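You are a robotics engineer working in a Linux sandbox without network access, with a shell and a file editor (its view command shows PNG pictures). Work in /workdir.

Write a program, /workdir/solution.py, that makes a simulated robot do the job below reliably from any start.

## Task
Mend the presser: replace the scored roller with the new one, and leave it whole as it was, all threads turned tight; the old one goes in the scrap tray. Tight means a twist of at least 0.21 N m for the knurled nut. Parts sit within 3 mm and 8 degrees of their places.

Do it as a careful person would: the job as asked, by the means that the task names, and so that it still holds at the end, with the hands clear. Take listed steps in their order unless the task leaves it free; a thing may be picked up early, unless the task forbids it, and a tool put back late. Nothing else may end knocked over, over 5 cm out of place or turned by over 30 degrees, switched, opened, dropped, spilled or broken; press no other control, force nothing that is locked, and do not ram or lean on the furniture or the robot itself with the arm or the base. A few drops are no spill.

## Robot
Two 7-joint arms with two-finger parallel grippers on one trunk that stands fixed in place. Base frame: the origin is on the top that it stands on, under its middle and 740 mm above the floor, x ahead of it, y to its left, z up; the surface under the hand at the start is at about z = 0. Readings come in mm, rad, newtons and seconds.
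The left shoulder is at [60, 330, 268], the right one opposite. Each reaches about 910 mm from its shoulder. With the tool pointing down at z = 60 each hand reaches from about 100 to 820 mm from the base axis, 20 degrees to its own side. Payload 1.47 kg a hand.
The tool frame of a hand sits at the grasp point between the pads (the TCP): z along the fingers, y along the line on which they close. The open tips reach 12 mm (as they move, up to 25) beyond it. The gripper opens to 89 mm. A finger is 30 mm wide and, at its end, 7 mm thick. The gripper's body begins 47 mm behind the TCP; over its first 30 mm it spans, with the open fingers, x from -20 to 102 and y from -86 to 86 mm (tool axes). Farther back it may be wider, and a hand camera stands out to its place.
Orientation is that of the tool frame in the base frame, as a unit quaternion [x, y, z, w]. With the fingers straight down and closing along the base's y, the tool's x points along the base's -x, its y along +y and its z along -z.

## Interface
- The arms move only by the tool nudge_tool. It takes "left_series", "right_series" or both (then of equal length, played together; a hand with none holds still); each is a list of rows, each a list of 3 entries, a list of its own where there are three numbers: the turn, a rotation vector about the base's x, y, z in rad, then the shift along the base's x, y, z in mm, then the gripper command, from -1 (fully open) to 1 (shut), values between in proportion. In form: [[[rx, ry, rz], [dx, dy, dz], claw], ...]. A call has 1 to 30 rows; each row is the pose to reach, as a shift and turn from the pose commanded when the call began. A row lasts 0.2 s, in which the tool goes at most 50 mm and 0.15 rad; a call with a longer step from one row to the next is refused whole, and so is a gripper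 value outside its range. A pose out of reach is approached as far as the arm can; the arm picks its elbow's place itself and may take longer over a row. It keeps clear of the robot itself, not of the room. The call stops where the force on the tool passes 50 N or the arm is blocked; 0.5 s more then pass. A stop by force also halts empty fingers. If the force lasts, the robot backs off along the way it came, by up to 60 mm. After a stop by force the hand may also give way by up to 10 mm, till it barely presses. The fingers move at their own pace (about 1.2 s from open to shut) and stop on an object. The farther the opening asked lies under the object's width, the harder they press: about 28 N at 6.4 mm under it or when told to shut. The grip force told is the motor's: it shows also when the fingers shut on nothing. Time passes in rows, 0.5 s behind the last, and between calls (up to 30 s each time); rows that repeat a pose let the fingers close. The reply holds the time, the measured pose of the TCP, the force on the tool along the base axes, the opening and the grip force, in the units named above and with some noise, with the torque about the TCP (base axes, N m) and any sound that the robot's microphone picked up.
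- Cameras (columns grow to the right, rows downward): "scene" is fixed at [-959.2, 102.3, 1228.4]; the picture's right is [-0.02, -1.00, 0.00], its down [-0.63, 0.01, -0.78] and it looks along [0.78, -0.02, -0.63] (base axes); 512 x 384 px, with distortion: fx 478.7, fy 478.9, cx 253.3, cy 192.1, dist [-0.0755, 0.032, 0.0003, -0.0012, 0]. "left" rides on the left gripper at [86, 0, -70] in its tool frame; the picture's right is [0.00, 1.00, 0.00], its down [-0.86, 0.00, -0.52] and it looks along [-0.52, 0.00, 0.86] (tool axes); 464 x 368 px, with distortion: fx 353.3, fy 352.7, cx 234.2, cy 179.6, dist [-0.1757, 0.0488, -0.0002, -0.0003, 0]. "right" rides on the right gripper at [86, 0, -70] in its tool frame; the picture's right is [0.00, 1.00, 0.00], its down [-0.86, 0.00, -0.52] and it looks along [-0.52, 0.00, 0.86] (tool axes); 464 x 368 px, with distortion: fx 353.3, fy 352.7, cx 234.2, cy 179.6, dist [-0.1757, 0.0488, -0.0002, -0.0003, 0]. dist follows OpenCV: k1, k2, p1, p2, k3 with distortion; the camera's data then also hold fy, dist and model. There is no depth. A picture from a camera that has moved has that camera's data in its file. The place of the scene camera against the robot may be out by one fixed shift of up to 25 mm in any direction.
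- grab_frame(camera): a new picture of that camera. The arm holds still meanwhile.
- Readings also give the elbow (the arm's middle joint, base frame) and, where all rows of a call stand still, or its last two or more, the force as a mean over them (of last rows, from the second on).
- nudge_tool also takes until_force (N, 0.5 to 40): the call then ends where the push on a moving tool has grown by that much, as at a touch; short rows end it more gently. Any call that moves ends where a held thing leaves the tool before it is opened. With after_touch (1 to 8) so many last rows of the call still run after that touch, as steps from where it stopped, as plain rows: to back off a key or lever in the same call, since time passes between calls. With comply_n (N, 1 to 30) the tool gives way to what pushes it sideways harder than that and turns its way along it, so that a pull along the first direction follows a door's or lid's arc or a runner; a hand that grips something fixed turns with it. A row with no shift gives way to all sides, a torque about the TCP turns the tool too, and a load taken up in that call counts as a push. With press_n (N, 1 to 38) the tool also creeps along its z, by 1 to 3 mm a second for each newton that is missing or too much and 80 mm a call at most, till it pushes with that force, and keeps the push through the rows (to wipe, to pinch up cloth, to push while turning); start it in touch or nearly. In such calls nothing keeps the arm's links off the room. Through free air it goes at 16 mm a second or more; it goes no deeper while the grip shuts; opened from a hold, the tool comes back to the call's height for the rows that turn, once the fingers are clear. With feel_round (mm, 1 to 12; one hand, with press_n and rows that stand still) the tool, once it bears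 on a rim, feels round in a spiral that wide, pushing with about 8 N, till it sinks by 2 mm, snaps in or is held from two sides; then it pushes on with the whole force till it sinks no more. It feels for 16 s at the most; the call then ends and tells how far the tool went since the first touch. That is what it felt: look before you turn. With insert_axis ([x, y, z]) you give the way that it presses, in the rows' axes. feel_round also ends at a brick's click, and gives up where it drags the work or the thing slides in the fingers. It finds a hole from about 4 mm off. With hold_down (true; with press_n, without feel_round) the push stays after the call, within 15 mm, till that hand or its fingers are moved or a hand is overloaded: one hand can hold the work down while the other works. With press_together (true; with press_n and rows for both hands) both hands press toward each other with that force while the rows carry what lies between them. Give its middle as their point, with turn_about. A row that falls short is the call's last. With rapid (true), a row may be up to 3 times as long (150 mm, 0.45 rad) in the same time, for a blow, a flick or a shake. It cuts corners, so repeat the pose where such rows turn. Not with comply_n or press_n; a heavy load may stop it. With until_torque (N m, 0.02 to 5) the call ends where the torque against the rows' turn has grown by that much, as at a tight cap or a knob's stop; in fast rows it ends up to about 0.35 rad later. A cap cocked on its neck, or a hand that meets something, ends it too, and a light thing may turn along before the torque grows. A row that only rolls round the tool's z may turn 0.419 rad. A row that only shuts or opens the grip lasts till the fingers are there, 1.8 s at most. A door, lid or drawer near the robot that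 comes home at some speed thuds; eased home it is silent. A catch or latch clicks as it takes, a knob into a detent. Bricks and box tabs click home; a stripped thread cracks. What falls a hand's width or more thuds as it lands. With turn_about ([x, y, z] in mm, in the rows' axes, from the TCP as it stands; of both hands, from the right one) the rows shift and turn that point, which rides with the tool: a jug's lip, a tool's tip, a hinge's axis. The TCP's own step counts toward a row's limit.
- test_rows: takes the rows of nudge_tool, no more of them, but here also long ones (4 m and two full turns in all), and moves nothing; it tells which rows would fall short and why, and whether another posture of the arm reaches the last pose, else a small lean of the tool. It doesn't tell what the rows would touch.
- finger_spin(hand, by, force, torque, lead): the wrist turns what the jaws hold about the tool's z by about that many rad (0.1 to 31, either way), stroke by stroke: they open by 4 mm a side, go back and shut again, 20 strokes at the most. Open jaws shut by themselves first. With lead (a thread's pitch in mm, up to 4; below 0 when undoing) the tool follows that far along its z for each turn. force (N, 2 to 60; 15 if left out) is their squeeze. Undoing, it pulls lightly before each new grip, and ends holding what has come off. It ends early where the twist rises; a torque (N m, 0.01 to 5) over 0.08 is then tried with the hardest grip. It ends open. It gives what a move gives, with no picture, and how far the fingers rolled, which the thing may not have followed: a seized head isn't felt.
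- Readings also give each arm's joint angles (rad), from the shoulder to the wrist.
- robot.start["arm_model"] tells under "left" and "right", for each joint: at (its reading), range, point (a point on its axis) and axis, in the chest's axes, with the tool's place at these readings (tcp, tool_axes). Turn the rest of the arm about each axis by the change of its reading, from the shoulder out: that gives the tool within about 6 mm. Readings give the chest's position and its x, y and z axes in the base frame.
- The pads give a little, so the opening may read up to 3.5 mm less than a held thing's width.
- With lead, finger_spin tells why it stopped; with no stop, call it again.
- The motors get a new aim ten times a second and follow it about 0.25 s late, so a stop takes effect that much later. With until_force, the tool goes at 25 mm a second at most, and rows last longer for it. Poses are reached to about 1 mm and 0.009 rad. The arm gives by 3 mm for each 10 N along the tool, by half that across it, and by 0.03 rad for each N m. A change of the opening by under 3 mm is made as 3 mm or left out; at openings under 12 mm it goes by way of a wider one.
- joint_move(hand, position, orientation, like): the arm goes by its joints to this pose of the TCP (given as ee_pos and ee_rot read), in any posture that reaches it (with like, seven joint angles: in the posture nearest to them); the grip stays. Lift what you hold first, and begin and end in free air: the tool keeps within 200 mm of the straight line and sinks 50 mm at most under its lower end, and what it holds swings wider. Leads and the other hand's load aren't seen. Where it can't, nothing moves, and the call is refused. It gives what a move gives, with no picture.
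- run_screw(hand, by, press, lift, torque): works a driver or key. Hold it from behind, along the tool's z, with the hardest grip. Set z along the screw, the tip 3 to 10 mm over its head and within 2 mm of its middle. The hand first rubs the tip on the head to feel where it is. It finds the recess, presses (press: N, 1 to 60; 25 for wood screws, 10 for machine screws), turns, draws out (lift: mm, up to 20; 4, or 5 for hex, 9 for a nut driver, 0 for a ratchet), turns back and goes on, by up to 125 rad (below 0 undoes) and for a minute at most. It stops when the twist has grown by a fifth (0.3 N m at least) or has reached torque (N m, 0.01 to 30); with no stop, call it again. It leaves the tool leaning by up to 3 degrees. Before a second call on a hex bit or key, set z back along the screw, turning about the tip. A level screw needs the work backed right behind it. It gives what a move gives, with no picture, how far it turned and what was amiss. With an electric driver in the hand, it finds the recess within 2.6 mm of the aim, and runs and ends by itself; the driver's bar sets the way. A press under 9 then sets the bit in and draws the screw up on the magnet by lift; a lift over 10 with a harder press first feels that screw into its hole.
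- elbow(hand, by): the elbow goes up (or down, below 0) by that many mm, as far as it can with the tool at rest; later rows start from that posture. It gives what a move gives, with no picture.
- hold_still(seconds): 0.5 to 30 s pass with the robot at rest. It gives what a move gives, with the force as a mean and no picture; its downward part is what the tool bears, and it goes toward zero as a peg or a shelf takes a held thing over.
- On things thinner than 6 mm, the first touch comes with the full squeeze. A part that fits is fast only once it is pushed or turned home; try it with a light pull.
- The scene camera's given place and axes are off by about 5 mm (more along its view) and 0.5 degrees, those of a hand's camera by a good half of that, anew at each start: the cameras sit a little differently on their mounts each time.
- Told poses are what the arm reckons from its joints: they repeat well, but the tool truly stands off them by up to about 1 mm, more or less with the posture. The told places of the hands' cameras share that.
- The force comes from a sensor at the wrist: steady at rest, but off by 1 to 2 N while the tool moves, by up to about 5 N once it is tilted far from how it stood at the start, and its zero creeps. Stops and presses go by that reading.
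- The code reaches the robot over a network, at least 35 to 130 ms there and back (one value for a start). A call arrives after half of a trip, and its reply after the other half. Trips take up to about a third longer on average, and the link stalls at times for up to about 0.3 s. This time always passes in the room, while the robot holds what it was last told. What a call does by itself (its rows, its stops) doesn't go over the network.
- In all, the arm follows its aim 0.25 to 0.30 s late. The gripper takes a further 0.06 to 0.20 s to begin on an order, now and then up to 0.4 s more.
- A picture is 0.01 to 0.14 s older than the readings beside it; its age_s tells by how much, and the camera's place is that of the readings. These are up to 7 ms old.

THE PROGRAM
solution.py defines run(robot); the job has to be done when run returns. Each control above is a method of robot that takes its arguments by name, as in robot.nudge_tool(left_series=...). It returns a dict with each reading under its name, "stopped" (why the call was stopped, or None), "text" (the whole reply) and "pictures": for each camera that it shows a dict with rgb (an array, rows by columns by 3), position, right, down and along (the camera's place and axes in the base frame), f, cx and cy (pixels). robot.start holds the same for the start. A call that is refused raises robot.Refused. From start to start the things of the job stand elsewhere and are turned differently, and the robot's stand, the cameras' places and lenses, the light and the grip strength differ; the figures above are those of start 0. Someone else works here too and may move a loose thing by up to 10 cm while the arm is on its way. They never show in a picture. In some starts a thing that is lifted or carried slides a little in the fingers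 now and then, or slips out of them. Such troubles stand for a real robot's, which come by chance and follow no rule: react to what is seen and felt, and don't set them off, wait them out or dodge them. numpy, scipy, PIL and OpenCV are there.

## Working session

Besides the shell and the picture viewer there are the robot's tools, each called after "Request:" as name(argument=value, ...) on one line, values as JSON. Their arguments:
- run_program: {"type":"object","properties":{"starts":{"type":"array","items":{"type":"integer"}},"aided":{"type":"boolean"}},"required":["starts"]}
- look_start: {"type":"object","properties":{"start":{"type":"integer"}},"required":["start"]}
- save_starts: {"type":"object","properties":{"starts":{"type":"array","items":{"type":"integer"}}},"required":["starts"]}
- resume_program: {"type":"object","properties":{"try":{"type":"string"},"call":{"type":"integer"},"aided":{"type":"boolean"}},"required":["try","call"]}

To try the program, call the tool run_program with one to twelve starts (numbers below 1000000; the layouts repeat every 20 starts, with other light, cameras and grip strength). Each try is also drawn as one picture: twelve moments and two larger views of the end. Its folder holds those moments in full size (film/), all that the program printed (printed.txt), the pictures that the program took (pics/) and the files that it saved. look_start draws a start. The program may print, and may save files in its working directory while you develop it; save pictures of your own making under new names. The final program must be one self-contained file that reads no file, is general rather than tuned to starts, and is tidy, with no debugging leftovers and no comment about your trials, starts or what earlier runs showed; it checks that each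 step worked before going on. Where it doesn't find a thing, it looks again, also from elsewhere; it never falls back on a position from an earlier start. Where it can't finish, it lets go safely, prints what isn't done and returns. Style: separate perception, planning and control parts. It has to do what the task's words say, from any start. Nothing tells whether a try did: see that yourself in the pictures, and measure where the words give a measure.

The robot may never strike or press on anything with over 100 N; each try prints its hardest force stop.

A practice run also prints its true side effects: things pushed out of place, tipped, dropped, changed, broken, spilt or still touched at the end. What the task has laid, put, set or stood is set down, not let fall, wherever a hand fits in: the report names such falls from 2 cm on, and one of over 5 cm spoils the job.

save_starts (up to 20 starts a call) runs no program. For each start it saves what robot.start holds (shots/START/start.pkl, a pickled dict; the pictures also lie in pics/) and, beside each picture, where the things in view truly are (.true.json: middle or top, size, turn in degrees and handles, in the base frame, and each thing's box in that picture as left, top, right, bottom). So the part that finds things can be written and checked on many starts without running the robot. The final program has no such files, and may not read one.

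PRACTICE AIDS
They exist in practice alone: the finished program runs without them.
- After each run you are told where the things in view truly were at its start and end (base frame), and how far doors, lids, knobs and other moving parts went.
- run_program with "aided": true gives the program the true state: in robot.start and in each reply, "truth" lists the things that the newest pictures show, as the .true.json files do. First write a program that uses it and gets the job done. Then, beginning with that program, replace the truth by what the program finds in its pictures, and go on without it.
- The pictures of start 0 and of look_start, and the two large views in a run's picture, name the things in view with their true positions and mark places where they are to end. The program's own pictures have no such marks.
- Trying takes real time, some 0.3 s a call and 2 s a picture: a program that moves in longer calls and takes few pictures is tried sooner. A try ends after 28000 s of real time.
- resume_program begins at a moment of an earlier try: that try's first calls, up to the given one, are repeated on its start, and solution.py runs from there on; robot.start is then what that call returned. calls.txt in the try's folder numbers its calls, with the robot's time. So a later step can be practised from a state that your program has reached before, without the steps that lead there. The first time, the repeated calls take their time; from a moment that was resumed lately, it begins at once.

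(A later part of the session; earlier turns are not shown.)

Request:
run_program(starts=[40,41,42,44,45,46,47,48,49,50,51,53], aided=true)

```text
start 40: the program ran to its end; ended at 692 s after 377 calls; force stops 0; side effects: none; picture: runs/018_start40/film.png
truly, at the start (base frame, mm): roller middle [239.0, -132.0, 35.0], turned 88.0 degrees; retaining washer middle [259.0, 81.0, 131.0], turned -135.0 degrees; knurled nut middle [259.0, 81.0, 144.0], turned -135.0 degrees; scored roller middle [259.0, 81.0, 91.0], turned -135.0 degrees; scrap top [363.0, 221.0, 4.0], turned -151.0 degrees; scrap tray middle [363.0, 221.0, 20.0], turned -151.0 degrees; leaflet middle [688.0, 175.0, 133.0], turned -137.0 degrees
truly, at the end (base frame, mm): roller middle [259.0, 81.0, 91.0], turned 130.0 degrees; retaining washer middle [259.0, 80.0, 131.0], turned -135.0 degrees; knurled nut middle [259.0, 81.0, 144.0], turned -97.0 degrees; scored roller middle [365.0, 220.0, 39.0], turned -113.0 degrees; scrap top [363.0, 221.0, 4.0], turned -151.0 degrees
The nut is tightened with 0.39 N m.

start 41: the program ran to its end; ended at 762 s after 431 calls; force stops 0; side effects: none; picture: runs/018_start41/film.png
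truly, at the start (base frame, mm): roller middle [116.0, -169.0, 35.0], turned -19.0 degrees; retaining washer middle [188.0, 10.0, 131.0], turned -135.0 degrees; knurled nut middle [188.0, 10.0, 144.0], turned -135.0 degrees; scored roller middle [188.0, 10.0, 91.0], turned -135.0 degrees; scrap top [309.0, 215.0, 4.0], turned -119.0 degrees; leaflet middle [521.0, 99.0, 133.0], turned -136.0 degrees; scrap tray middle [309.0, 215.0, 20.0], turned -119.0 degrees
truly, at the end (base frame, mm): roller middle [188.0, 10.0, 91.0], turned -97.0 degrees; retaining washer middle [188.0, 10.0, 131.0], turned -135.0 degrees; knurled nut middle [188.0, 10.0, 144.0], turned -98.0 degrees; scored roller middle [309.0, 215.0, 39.0], turned -111.0 degrees; scrap top [309.0, 215.0, 4.0], turned -119.0 degrees
The nut is tightened with 0.37 N m.

start 42: the program ran to its end; ended at 760 s after 401 calls; force stops 0; side effects: none; picture: runs/018_start42/film.png
truly, at the start (base frame, mm): roller middle [147.0, -152.0, 35.0], turned 127.0 degrees; retaining washer middle [188.0, 10.0, 131.0], turned -135.0 degrees; knurled nut middle [188.0, 10.0, 144.0], turned -135.0 degrees; scored roller middle [188.0, 10.0, 91.0], turned -135.0 degrees; scrap top [214.0, 188.0, 4.0], turned -149.0 degrees; leaflet middle [555.0, 41.0, 133.0], turned -146.0 degrees; scrap tray middle [214.0, 188.0, 20.0], turned -149.0 degrees
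truly, at the end (base frame, mm): roller middle [188.0, 10.0, 91.0], turned 172.0 degrees; retaining washer middle [189.0, 10.0, 131.0], turned -153.0 degrees; knurled nut middle [188.0, 10.0, 144.0], turned -124.0 degrees; scored roller middle [214.0, 189.0, 39.0], turned -111.0 degrees; scrap top [214.0, 188.0, 4.0], turned -149.0 degrees
The nut is tightened with 0.39 N m.

start 44: the program ran to its end; ended at 774 s after 440 calls; force stops 0; side effects: none; picture: runs/018_start44/film.png
truly, at the start (base frame, mm): roller middle [190.0, -135.0, 35.0], turned 150.0 degrees; retaining washer middle [259.0, 81.0, 131.0], turned -135.0 degrees; knurled nut middle [259.0, 81.0, 144.0], turned -135.0 degrees; scored roller middle [259.0, 81.0, 91.0], turned -135.0 degrees; scrap top [394.0, 298.0, 4.0], turned -114.0 degrees; scrap tray middle [394.0, 298.0, 20.0], turned -114.0 degrees; leaflet middle [688.0, 129.0, 133.0], turned -122.0 degrees
truly, at the end (base frame, mm): roller middle [259.0, 81.0, 91.0], turned -175.0 degrees; retaining washer middle [259.0, 80.0, 131.0], turned -138.0 degrees; knurled nut middle [259.0, 81.0, 144.0], turned -11.0 degrees; scored roller middle [397.0, 296.0, 39.0], turned -102.0 degrees
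Trouble: the retaining washer left the left hand.
Trouble: the knurled nut left the right hand.
The nut is tightened with 0.39 N m.

start 45: the program ran to its end; ended at 745 s after 396 calls; force stops 0; side effects: none; picture: runs/018_start45/film.png
truly, at the start (base frame, mm): roller middle [205.0, 115.0, 35.0], turned 179.0 degrees; retaining washer middle [188.0, 10.0, 131.0], turned -135.0 degrees; knurled nut middle [188.0, 10.0, 144.0], turned -135.0 degrees; scored roller middle [188.0, 10.0, 91.0], turned -135.0 degrees; scrap top [403.0, 191.0, 4.0], turned -136.0 degrees; leaflet middle [632.0, 78.0, 133.0], turned -129.0 degrees; scrap tray middle [403.0, 191.0, 20.0], turned -136.0 degrees
truly, at the end (base frame, mm): roller middle [188.0, 10.0, 91.0], turned 155.0 degrees; retaining washer middle [188.0, 11.0, 131.0], turned -149.0 degrees; knurled nut middle [188.0, 10.0, 144.0], turned -98.0 degrees; scored roller middle [403.0, 188.0, 39.0], turned -108.0 degrees; scrap top [403.0, 191.0, 4.0], turned -136.0 degrees
The nut is tightened with 0.45 N m.

start 46: the program ran to its end; ended at 755 s after 416 calls; force stops 0; side effects: none; picture: runs/018_start46/film.png
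truly, at the start (base frame, mm): roller middle [103.0, -132.0, 35.0], turned -146.0 degrees; retaining washer middle [188.0, 10.0, 131.0], turned -135.0 degrees; knurled nut middle [188.0, 10.0, 144.0], turned -135.0 degrees; scored roller middle [188.0, 10.0, 91.0], turned -135.0 degrees; scrap top [323.0, 117.0, 4.0], turned -166.0 degrees; leaflet middle [574.0, 40.0, 133.0], turned -135.0 degrees; scrap tray middle [323.0, 117.0, 20.0], turned -166.0 degrees
truly, at the end (base frame, mm): roller middle [188.0, 10.0, 91.0], turned -139.0 degrees; retaining washer middle [188.0, 10.0, 131.0], turned -136.0 degrees; knurled nut middle [188.0, 10.0, 144.0], turned -146.0 degrees; scored roller middle [322.0, 116.0, 39.0], turned -126.0 degrees; scrap top [323.0, 117.0, 4.0], turned -166.0 degrees
The nut is tightened with 0.47 N m.

start 47: the program ran to its end; ended at 492 s after 329 calls; force stops 2, the hardest at 51 N; side effects: none; picture: runs/018_start47/film.png
truly, at the start (base frame, mm): roller middle [58.0, -144.0, 35.0], turned 129.0 degrees; retaining washer middle [188.0, 10.0, 131.0], turned -135.0 degrees; knurled nut middle [188.0, 10.0, 144.0], turned -135.0 degrees; scored roller middle [188.0, 10.0, 91.0], turned -135.0 degrees; scrap top [354.0, 105.0, 4.0], turned -95.0 degrees; scrap tray middle [354.0, 105.0, 20.0], turned -95.0 degrees; leaflet middle [642.0, 58.0, 133.0], turned -135.0 degrees
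truly, at the end (base frame, mm): retaining washer middle [428.0, -150.0, 4.0], turned 157.0 degrees; knurled nut middle [188.0, 110.0, 9.0], turned -172.0 degrees; scored roller middle [355.0, 104.0, 39.0], turned -124.0 degrees; scrap top [354.0, 105.0, 4.0], turned -95.0 degrees
Trouble: the left arm stopped: out of reach.
Trouble: the left arm stopped: stopped in row 21 (left hand): the force on the tool passed its limit at 51 N (the readings are from after the stop); the commanded pose is now the measured one.
Trouble: no hand gets to where the new roller is needed.
Trouble: no hand gets to where the new roller is needed.
Not done: fitting the new roller; refitting the washer; refitting and tightening the nut.

start 48: the program ran to its end; ended at 712 s after 385 calls; force stops 0; side effects: none; picture: runs/018_start48/film.png
truly, at the start (base frame, mm): roller middle [93.0, -66.0, 35.0], turned 67.0 degrees; retaining washer middle [188.0, 10.0, 131.0], turned -135.0 degrees; knurled nut middle [188.0, 10.0, 144.0], turned -135.0 degrees; scored roller middle [188.0, 10.0, 91.0], turned -135.0 degrees; scrap top [410.0, 145.0, 4.0], turned -110.0 degrees; scrap tray middle [410.0, 145.0, 20.0], turned -110.0 degrees; leaflet middle [624.0, 33.0, 133.0], turned -141.0 degrees
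truly, at the end (base frame, mm): roller middle [188.0, 10.0, 91.0], turned 103.0 degrees; retaining washer middle [188.0, 10.0, 131.0], turned -148.0 degrees; knurled nut middle [188.0, 10.0, 144.0], turned -80.0 degrees; scored roller middle [410.0, 145.0, 39.0], turned -114.0 degrees; scrap top [410.0, 145.0, 4.0], turned -110.0 degrees
The nut is tightened with 0.37 N m.

start 49: the program ran to its end; ended at 442 s after 257 calls; force stops 0; side effects: none; picture: runs/018_start49/film.png
truly, at the start (base frame, mm): roller middle [237.0, -166.0, 35.0], turned -167.0 degrees; retaining washer middle [259.0, 81.0, 131.0], turned -135.0 degrees; knurled nut middle [259.0, 81.0, 144.0], turned -135.0 degrees; scored roller middle [259.0, 81.0, 91.0], turned -135.0 degrees; scrap top [443.0, 185.0, 4.0], turned -121.0 degrees; scrap tray middle [443.0, 185.0, 20.0], turned -121.0 degrees
truly, at the end (base frame, mm): roller middle [239.0, -170.0, 35.0], turned -173.0 degrees; retaining washer middle [123.0, 7.0, 4.0], turned -10.0 degrees; knurled nut middle [299.0, 200.0, 9.0], turned 176.0 degrees; scored roller middle [445.0, 185.0, 39.0], turned -118.0 degrees; scrap top [443.0, 185.0, 4.0], turned -121.0 degrees
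Trouble: the retaining washer left the left hand.
Trouble: the new roller left the left hand.
Trouble: no hand gets to where the new roller is needed.
Trouble: no hand gets to where the new roller is needed.
Trouble: no hand gets to where the new roller is needed.
Not done: fitting the new roller; refitting the washer; refitting and tightening the nut.

start 50: the program ran to its end; ended at 700 s after 443 calls; force stops 3, the hardest at 50 N; side effects: none; picture: runs/018_start50/film.png
truly, at the start (base frame, mm): roller middle [109.0, -88.0, 35.0], turned -164.0 degrees; retaining washer middle [188.0, 10.0, 131.0], turned -135.0 degrees; knurled nut middle [188.0, 10.0, 144.0], turned -135.0 degrees; scored roller middle [188.0, 10.0, 91.0], turned -135.0 degrees; scrap top [267.0, 135.0, 4.0], turned -139.0 degrees; leaflet middle [556.0, 86.0, 133.0], turned -142.0 degrees; scrap tray middle [267.0, 135.0, 20.0], turned -139.0 degrees
truly, at the end (base frame, mm): roller middle [188.0, 10.0, 91.0], turned -155.0 degrees; retaining washer middle [582.0, -174.0, 4.0], turned -151.0 degrees; knurled nut middle [518.0, -246.0, 9.0], turned 119.0 degrees; scored roller middle [181.0, 211.0, 39.0], turned -153.0 degrees; scrap top [196.0, 196.0, 4.0], turned -103.0 degrees
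Trouble: the knurled nut left the right hand.
Trouble: the right arm stopped: stopped in row 11 (right hand): the force on the tool passed its limit at 50 N (the readings are from after the stop); the commanded pose is now the measured one.
Trouble: the right arm stopped: stopped in row 1 (right hand): the force on the tool passed its limit at 50 N (the readings are from after the stop); the commanded pose is now the measured one.
Trouble: the right arm stopped: out of reach.
Trouble: the tray was not found.
Trouble: no hand gets to where the retaining washer is needed.
Trouble: no hand gets to where the retaining washer is needed.
Trouble: no hand gets to where the retaining washer is needed.
Trouble: no hand gets to where the retaining washer is needed.
Not done: refitting the washer; refitting and tightening the nut.

start 51: the program ran to its end; ended at 781 s after 402 calls; force stops 0; side effects: none; picture: runs/018_start51/film.png
truly, at the start (base frame, mm): roller middle [266.0, -132.0, 35.0], turned 55.0 degrees; retaining washer middle [259.0, 81.0, 131.0], turned -135.0 degrees; knurled nut middle [259.0, 81.0, 144.0], turned -135.0 degrees; scored roller middle [259.0, 81.0, 91.0], turned -135.0 degrees; scrap top [268.0, 251.0, 4.0], turned -109.0 degrees; leaflet middle [660.0, 101.0, 133.0], turned -144.0 degrees; scrap tray middle [268.0, 251.0, 20.0], turned -109.0 degrees
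truly, at the end (base frame, mm): roller middle [259.0, 81.0, 91.0], turned 132.0 degrees; retaining washer middle [259.0, 80.0, 131.0], turned -135.0 degrees; knurled nut middle [259.0, 81.0, 144.0], turned -110.0 degrees
Trouble: the new roller left the left hand.
The nut is tightened with 0.42 N m.

start 53: the program ran to its end; ended at 733 s after 381 calls; force stops 0; side effects: none; picture: runs/018_start53/film.png
truly, at the start (base frame, mm): roller middle [151.0, 34.0, 35.0], turned -78.0 degrees; retaining washer middle [330.0, 151.0, 131.0], turned -135.0 degrees; knurled nut middle [330.0, 151.0, 144.0], turned -135.0 degrees; scored roller middle [330.0, 151.0, 91.0], turned -135.0 degrees; scrap top [433.0, 312.0, 4.0], turned -102.0 degrees; scrap tray middle [433.0, 312.0, 20.0], turned -102.0 degrees; leaflet middle [744.0, 223.0, 133.0], turned -123.0 degrees
truly, at the end (base frame, mm): roller middle [329.0, 152.0, 91.0], turned -67.0 degrees; retaining washer middle [329.0, 151.0, 131.0], turned -139.0 degrees; knurled nut middle [330.0, 151.0, 144.0], turned -134.0 degrees; scored roller middle [434.0, 311.0, 39.0], turned -105.0 degrees; spindle grease tin middle [193.0, -504.0, 33.0], turned -121.0 degrees
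The nut is tightened with 0.39 N m.
```

```bash
cd /workdir; for s in 47 49 50; do echo "=== $s"; grep -vE "twists|cal |   top |topmost|see .* \[-?[01].00 -?[01].00\]" runs/018_start$s/log.txt | cut -c1-250; done
```

```text
=== 47
0 0s STEP finding the presser, the tray and the new roller
1 1s   new key left joints allow a turn about the tool's z of [0.524, -5.585]
3 6s   new key right joints allow a turn about the tool's z of [6.283, -1.745]
7 12s   new key taken 
21 36s   new key left hand would fall short row 9, 10, 11, 12 (row 9: the arm would meet the robot's body; short by 3.0 mm and 0.367 rad; anothe
23 36s   new key every row is in reach 
45 36s   new key right hand would fall short row 9, 10, 11 (row 9: the arm would meet the robot's body; short by 6.0 mm and 0.541 rad; another po
93 97s STEP taking off the nut
133 216s   new key stopped in row 4 (right hand) the force on the tool changed by as much as was asked; the commanded pose now lies on the row's line
139 232s   new key stopped in row 3 (right hand) the force on the tool changed by as much as was asked; the commanded pose now lies on the row's line
151 263s undone 144.00
156 269s     in hand knurled nut [-0.60 0.30 17.70] tilt 0 w 31.30
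159 280s   new key stopped in row 8 (right hand) the force on the tool changed by as much as was asked; the commanded pose now lies on the row's line
159 280s down knurled nut True 0.16
165 287s     now knurled nut [188.00 110.00 9.00] tilt 0 was [188.00 110.00 216.00]
165 287s STEP taking off the washer
179 304s     in hand retaining washer [0.70 0.50 21.80] tilt 0 w 43.70
182 315s down retaining washer True 0.40
188 323s     now retaining washer [428.00 -150.00 4.00] tilt 0 was [428.00 -150.00 213.00]
188 323s STEP putting the scored roller in the scrap tray
195 332s stance scored roller left 0.00 0.00 26.93 [355.00 107.00 70.00]
203 354s stance scored roller left 0.00 0.00 26.93 [355.00 107.00 70.00]
206 358s   ! width 53.60 -> 66.00 scored roller [234.90 -399.90 449.70] 
207 358s     in hand scored roller [0.10 -0.10 15.90] tilt 0 w 53.60
208 360s   ! width 66.00 -> 53.60 scored roller [354.80 103.80 149.90] 
210 366s   new key stopped in row 8 (left hand) the force on the tool changed by as much as was asked; the commanded pose now lies on the row's line
210 366s down scored roller True -0.20
214 370s stance scored roller left 0.00 0.00 26.90 [355.00 104.00 70.00]
218 374s     now scored roller [355.00 104.00 39.00] tilt 0 was [375.00 92.00 314.00]
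218 374s    dark 2836
218 374s STEP fitting the new roller
234 377s stance new roller left 2.36 0.00 20.32 [56.50 -139.40 38.00]
238 383s see new roller 1.05 [2.00 -5.00]
240 385s   new key left hand out of reach, approached as far as the arm can row 2 (row 2: the arm would meet the robot's body; short by 8.0 mm and 0.0 rad)
240 385s   > nudge_tool left None [left hand out of reach, approached as far as the arm can: row 2 (row 2: the arm would meet the robot's body; short by 8.0 mm and 0.0 rad)] [57.90 -145.00 232.90] 80.00 
240 385s TROUBLE the left arm stopped: out of reach
273 395s stance new roller left 0.79 0.35 40.70 [58.10 -144.82 38.00]
294 427s   ! width 57.70 -> 66.00 new roller [234.90 -400.00 449.70] 
295 427s     in hand roller [-1.30 0.00 1.80] tilt 0 w 57.70
297 432s   ! width 66.00 -> 57.70 new roller [432.60 -250.10 235.50] 
297 432s   new key stops so far 1, the hardest at 51 N
297 432s   new key stopped in row 21 (left hand) the force on the tool passed its limit at 51 N (the readings are from after the stop); the commanded
297 432s   > nudge_tool left stopped in row 21 (left hand): the force on the tool passed its limit at 51 N (the readings are from after the stop); the commanded pose is now the measured one [] [432.60 -250.10 235.50] 57.70 
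297 432s TROUBLE the left arm stopped: stopped in row 21 (left hand): the force on the tool passed its limit at 51 N (the readings are from after the stop); the commanded pose is now the measured one
301 437s   ! width 57.70 -> 66.00 new roller [234.80 -400.00 449.70] 
302 437s     in hand roller [-1.20 0.90 1.80] tilt 0 w 57.70
304 442s   ! width 66.00 -> 57.70 new roller [288.00 250.90 235.10] 
305 443s   ! width 57.70 -> 66.00 new roller [234.90 -399.90 449.70] 
306 443s     in hand roller [-1.40 -0.40 2.10] tilt 0 w 57.70
308 448s   ! width 66.00 -> 57.70 new roller [433.00 -248.60 235.80] 
308 448s   > nudge_tool left stopped in row 21 (left hand): the force on the tool passed its limit at 50 N (the readings are from after the stop); the commanded pose is now the measured one [] [433.00 -248.60 235.80] 57.70 
309 454s   new key stopped in row 26 (left hand) the force on the tool changed by as much as was asked; the commanded pose now lies on the row's line
310 456s   new key heard thud
310 456s   > nudge_tool left None [heard: thud] [434.20 -247.70 141.20] 78.10 
315 464s     now roller [473.00 -220.00 35.00] tilt 0 was [289.00 251.00 233.00]
319 470s TROUBLE no hand gets to where the new roller is needed
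324 481s TROUBLE no hand gets to where the new roller is needed
=== 49
0 0s STEP finding the presser, the tray and the new roller
1 1s   new key left joints allow a turn about the tool's z of [0.524, -6.283]
3 6s   new key right joints allow a turn about the tool's z of [5.585, -0.524]
7 12s   new key taken 
21 36s   new key left hand would fall short row 9, 10, 11 (row 9: the arm would meet the robot's body; short by 2.0 mm and 0.209 rad; another po
22 36s   new key every row is in reach 
45 36s   new key right hand would fall short row 9, 10, 11 (row 9: the arm would meet the robot's body; short by 10.0 mm and 0.75 rad; another po
93 102s STEP taking off the nut
129 216s   new key stopped in row 3 (left hand) the force on the tool changed by as much as was asked; the commanded pose now lies on the row's line
141 249s   new key stopped in row 4 (left hand) the force on the tool changed by as much as was asked; the commanded pose now lies on the row's line
147 266s undone 144.00
152 273s   ! width 31.70 -> 88.90 knurled nut [235.00 -399.80 449.90] 
153 273s     in hand knurled nut [-0.80 0.20 17.80] tilt 0 w 31.70
154 279s   ! width 88.90 -> 31.70 knurled nut [299.10 200.50 86.00] 
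156 284s   new key stopped in row 7 (left hand) the force on the tool changed by as much as was asked; the commanded pose now lies on the row's line
156 284s down knurled nut True 0.17
162 292s     now knurled nut [299.00 200.00 9.00] tilt 0 was [299.00 201.00 216.00]
162 292s STEP taking off the washer
175 309s   ! width 43.60 -> 88.90 retaining washer [235.00 -399.80 449.90] 
176 309s     in hand retaining washer [-0.00 0.50 22.20] tilt 0 w 43.60
177 316s   ! width 88.90 -> 26.60 retaining washer [179.60 -19.70 90.10] 
177 316s   new key stopped in row 30 (left hand) the held thing left the tool; the commanded pose is now the measured one
177 316s   > nudge_tool left stopped in row 30 (left hand): the held thing left the tool; the commanded pose is now the measured one [] [179.60 -19.70 90.10] 26.60 
177 316s TROUBLE the retaining washer left the left hand
184 328s     now retaining washer [123.00 7.00 4.00] tilt 180 was [179.00 -19.00 213.00]
184 328s STEP putting the scored roller in the scrap tray
188 330s stance scored roller left 0.00 0.00 24.01 [442.00 188.00 70.00]
196 348s stance scored roller left 0.00 0.00 24.01 [442.00 188.00 70.00]
198 352s   ! width 54.00 -> 51.80 scored roller [464.90 179.30 330.10] 
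199 353s   ! width 51.80 -> 88.90 scored roller [235.00 -399.80 449.90] 
200 353s     in hand scored roller [-0.20 0.40 20.90] tilt 0 w 51.80
201 355s   ! width 88.90 -> 51.80 scored roller [444.50 184.90 150.10] 
203 361s   new key stopped in row 6 (left hand) the force on the tool changed by as much as was asked; the commanded pose now lies on the row's line
203 361s down scored roller True 4.80
207 366s stance scored roller left 0.00 0.00 24.42 [445.00 185.00 70.00]
211 369s     now scored roller [445.00 185.00 39.00] tilt 0 was [465.00 179.00 309.00]
211 369s    dark 2856
211 369s STEP fitting the new roller
215 373s stance new roller left 0.00 0.00 3.84 [238.80 -155.60 38.00]
219 377s see new roller 1.01 [0.00 -12.00]
231 396s   > nudge_tool left stopped in row 3 (left hand): the held thing left the tool; the commanded pose is now the measured one [] [237.50 -167.30 68.90] 46.10 
231 396s TROUBLE the new roller left the left hand
238 408s     now roller [239.00 -170.00 35.00] tilt 0 was [237.00 -166.00 35.00]
242 414s TROUBLE no hand gets to where the new roller is needed
247 424s TROUBLE no hand gets to where the new roller is needed
252 431s TROUBLE no hand gets to where the new roller is needed
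=== 50
0 0s STEP finding the presser, the tray and the new roller
1 2s   new key left joints allow a turn about the tool's z of [1.745, -5.934]
3 7s   new key right joints allow a turn about the tool's z of [5.76, -0.698]
7 13s   new key taken 
21 37s   new key left hand would fall short row 9, 10, 11, 12 (row 9: the arm would meet the robot's body; short by 4.0 mm and 0.384 rad; anothe
23 37s   new key every row is in reach 
45 37s   new key right hand would fall short row 9, 10, 11 (row 9: the arm would meet the robot's body; short by 6.0 mm and 0.524 rad; another po
93 103s STEP taking off the nut
133 222s   new key stopped in row 3 (right hand) the force on the tool changed by as much as was asked; the commanded pose now lies on the row's line
145 255s   new key stopped in row 4 (right hand) the force on the tool changed by as much as was asked; the commanded pose now lies on the row's line
151 271s undone 144.00
156 279s     in hand knurled nut [0.30 0.10 18.40] tilt 0 w 31.60
157 282s   ! width 31.60 -> 0.00 knurled nut [448.30 -169.90 167.20] [-0.0, -0.1, 268.0]
chest axes: [[1.0, 0.0, 0.0], [0.0, 1.0, 0.0], [0.0, 0.0, 1.0]]
heard: thud
stopped in row 14 (right hand): the held thing left the tool; the commanded pose is now the measured one
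157 282s   new key heard thud
157 282s   new key stopped in row 14 (right hand) the held thing left the tool; the commanded pose is now the measured one
157 282s   > nudge_tool right stopped in row 14 (right hand): the held thing left the tool; the commanded pose is now the measured one [heard: thud] [448.30 -169.90 167.20] 0.00 
157 282s TROUBLE the knurled nut left the right hand
164 294s     now knurled nut [449.00 -170.00 9.00] tilt 0 was [448.00 -170.00 215.00]
164 294s STEP taking off the washer
178 312s     in hand retaining washer [-0.40 0.30 21.80] tilt 0 w 43.60
180 315s   new key stops so far 1, the hardest at 50 N
180 315s   new key stopped in row 11 (right hand) the force on the tool passed its limit at 50 N (the readings are from after the stop); the commanded
180 315s   > nudge_tool right stopped in row 11 (right hand): the force on the tool passed its limit at 50 N (the readings are from after the stop); the commanded pose is now the measured one [] [455.10 38.60 241.40] 43.60 
180 315s TROUBLE the right arm stopped: stopped in row 11 (right hand): the force on the tool passed its limit at 50 N (the readings are from after the stop); the commanded pose is now the measured one
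186 324s     in hand retaining washer [-0.40 0.50 21.50] tilt 1 w 43.60
186 324s     now leaflet [542.00 201.00 133.00] tilt 0 was [556.00 86.00 133.00]
188 326s   > nudge_tool right stopped in row 11 (right hand): the force on the tool passed its limit at 50 N (the readings are from after the stop); the commanded pose is now the measured one [] [468.30 41.10 236.70] 43.60 
190 329s   new key stopped in row 1 (right hand) the force on the tool passed its limit at 50 N (the readings are from after the stop); the commanded
190 329s   > nudge_tool right stopped in row 1 (right hand): the force on the tool passed its limit at 50 N (the readings are from after the stop); the commanded pose is now the measured one [heard: thud] [469.60 39.60 236.90] 64.00 
190 329s TROUBLE the right arm stopped: stopped in row 1 (right hand): the force on the tool passed its limit at 50 N (the readings are from after the stop); the commanded pose is now the measured one
193 333s     now retaining washer [457.00 45.00 4.00] tilt 0 was [448.00 -192.00 214.00]
193 333s     now scrap tray [196.00 196.00 20.00] tilt 0 was [267.00 135.00 20.00]
193 333s     now leaflet [495.00 178.00 133.00] tilt 0 was [542.00 201.00 133.00]
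193 333s STEP putting the scored roller in the scrap tray
197 335s stance scored roller right 0.00 0.00 27.27 [268.00 137.00 70.00]
205 352s stance scored roller right 0.00 0.00 27.27 [268.00 137.00 70.00]
209 357s     in hand scored roller [0.10 0.20 16.10] tilt 0 w 53.20
212 357s stance scored roller right 0.26 0.00 22.47 [193.00 194.00 70.00]
215 360s     in hand scored roller [0.00 0.00 16.70] tilt 0 w 53.20
216 361s   ! width 53.20 -> 52.00 scored roller [194.80 207.70 236.90] 
216 361s   new key right hand out of reach, approached as far as the arm can row 4 (row 4: the arm would meet the other arm; short by 26.0 mm and 0.0 rad)
216 361s   > nudge_tool right None [right hand out of reach, approached as far as the arm can: row 4 (row 4: the arm would meet the other arm; short by 26.0 mm and 0.0 rad)] [194.80 207.70 236.90] 52.00 
216 361s TROUBLE the right arm stopped: out of reach
222 370s     now retaining washer [459.00 39.00 4.00] tilt 0 was [457.00 45.00 4.00]
222 370s     in hand scored roller [0.20 0.60 19.60] tilt 0 w 52.00
222 370s     now leaflet [500.00 167.00 133.00] tilt 0 was [495.00 178.00 133.00]
226 374s     now retaining washer [581.00 -175.00 4.00] tilt 0 was [459.00 39.00 4.00]
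226 374s     now knurled nut [504.00 -240.00 9.00] tilt 0 was [449.00 -170.00 9.00]
226 374s     in hand scored roller [0.00 0.10 19.50] tilt 8 w 52.00
226 374s     now leaflet [566.00 -31.00 139.00] tilt 4 was [500.00 167.00 133.00]
230 379s     now knurled nut [516.00 -248.00 10.00] tilt 0 was [504.00 -240.00 9.00]
230 379s     in hand scored roller [0.00 0.00 20.00] tilt 10 w 52.00
230 379s     now leaflet [566.00 -43.00 152.00] tilt 14 was [566.00 -31.00 139.00]
234 382s     in hand scored roller [-0.00 0.40 19.90] tilt 0 w 52.00
234 382s     now leaflet [543.00 -19.00 133.00] tilt 0 was [566.00 -43.00 152.00]
235 385s down scored roller True 142.20
240 392s     in hand scored roller [-0.20 0.40 20.20] tilt 21 w 51.60
240 392s     now leaflet [567.00 21.00 133.00] tilt 0 was [543.00 -19.00 133.00]
243 402s down scored roller True 11.70
249 410s     now scored roller [343.00 223.00 35.00] tilt 0 was [348.00 229.00 214.00]
252 410s stance scored roller right 0.26 0.00 22.45 [196.00 197.00 70.00]
255 410s stance scored roller right 0.26 0.00 22.45 [196.00 197.00 70.00]
259 415s    dark 68
262 422s stance scored roller left 0.00 0.00 2.36 [347.89 229.88 51.00]
266 427s see scored roller 0.88 [-5.00 -7.00]
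280 447s stance scored roller left 0.00 -0.30 57.78 [196.00 194.00 70.00]
283 452s   ! width 53.20 -> 80.00 scored roller [235.30 -399.80 449.90] 
284 452s     in hand scored roller [-0.20 0.40 15.50] tilt 17 w 53.20
285 454s   ! width 80.00 -> 53.20 scored roller [190.00 203.40 149.90] 
286 458s   ! width 53.20 -> 51.60 scored roller [189.30 203.00 66.70] 
287 459s   new key stopped in row 4 (left hand) the force on the tool changed by as much as was asked; the commanded pose now lies on the row's line
287 459s down scored roller True 8.00
291 464s stance scored roller left 0.00 -0.30 57.66 [190.00 203.00 70.00]
295 467s     now scored roller [181.00 211.00 39.00] tilt 0 was [210.00 180.00 315.00]
312 494s stance scored roller left 0.00 -0.30 57.86 [196.00 200.00 70.00]
332 524s stance scored roller left 0.00 -0.30 57.86 [196.00 200.00 70.00]
352 556s stance scored roller left 0.00 -0.30 57.86 [196.00 200.00 70.00]
369 581s TROUBLE the tray was not found
375 590s stance scored roller right 0.00 0.00 21.48 [196.00 200.00 70.00]
376 590s stance scored roller right 0.00 0.00 21.48 [196.00 200.00 70.00]
380 595s    dark 2808
380 595s STEP fitting the new roller
387 606s stance new roller left 0.52 0.00 16.51 [109.40 -87.90 38.00]
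409 647s   new key stopped in row 2 (left hand) the force on the tool changed by as much as was asked; the commanded pose now lies on the row's line
409 647s roller True 65.70 [0.49 0.01] [189.20 9.90 104.10]
416 654s     now roller [188.00 10.00 91.00] tilt 0 was [109.00 -88.00 35.00]
416 654s STEP refitting the washer
423 663s TROUBLE no hand gets to where the retaining washer is needed
428 674s TROUBLE no hand gets to where the retaining washer is needed
433 681s TROUBLE no hand gets to where the retaining washer is needed
438 688s TROUBLE no hand gets to where the retaining washer is needed
```

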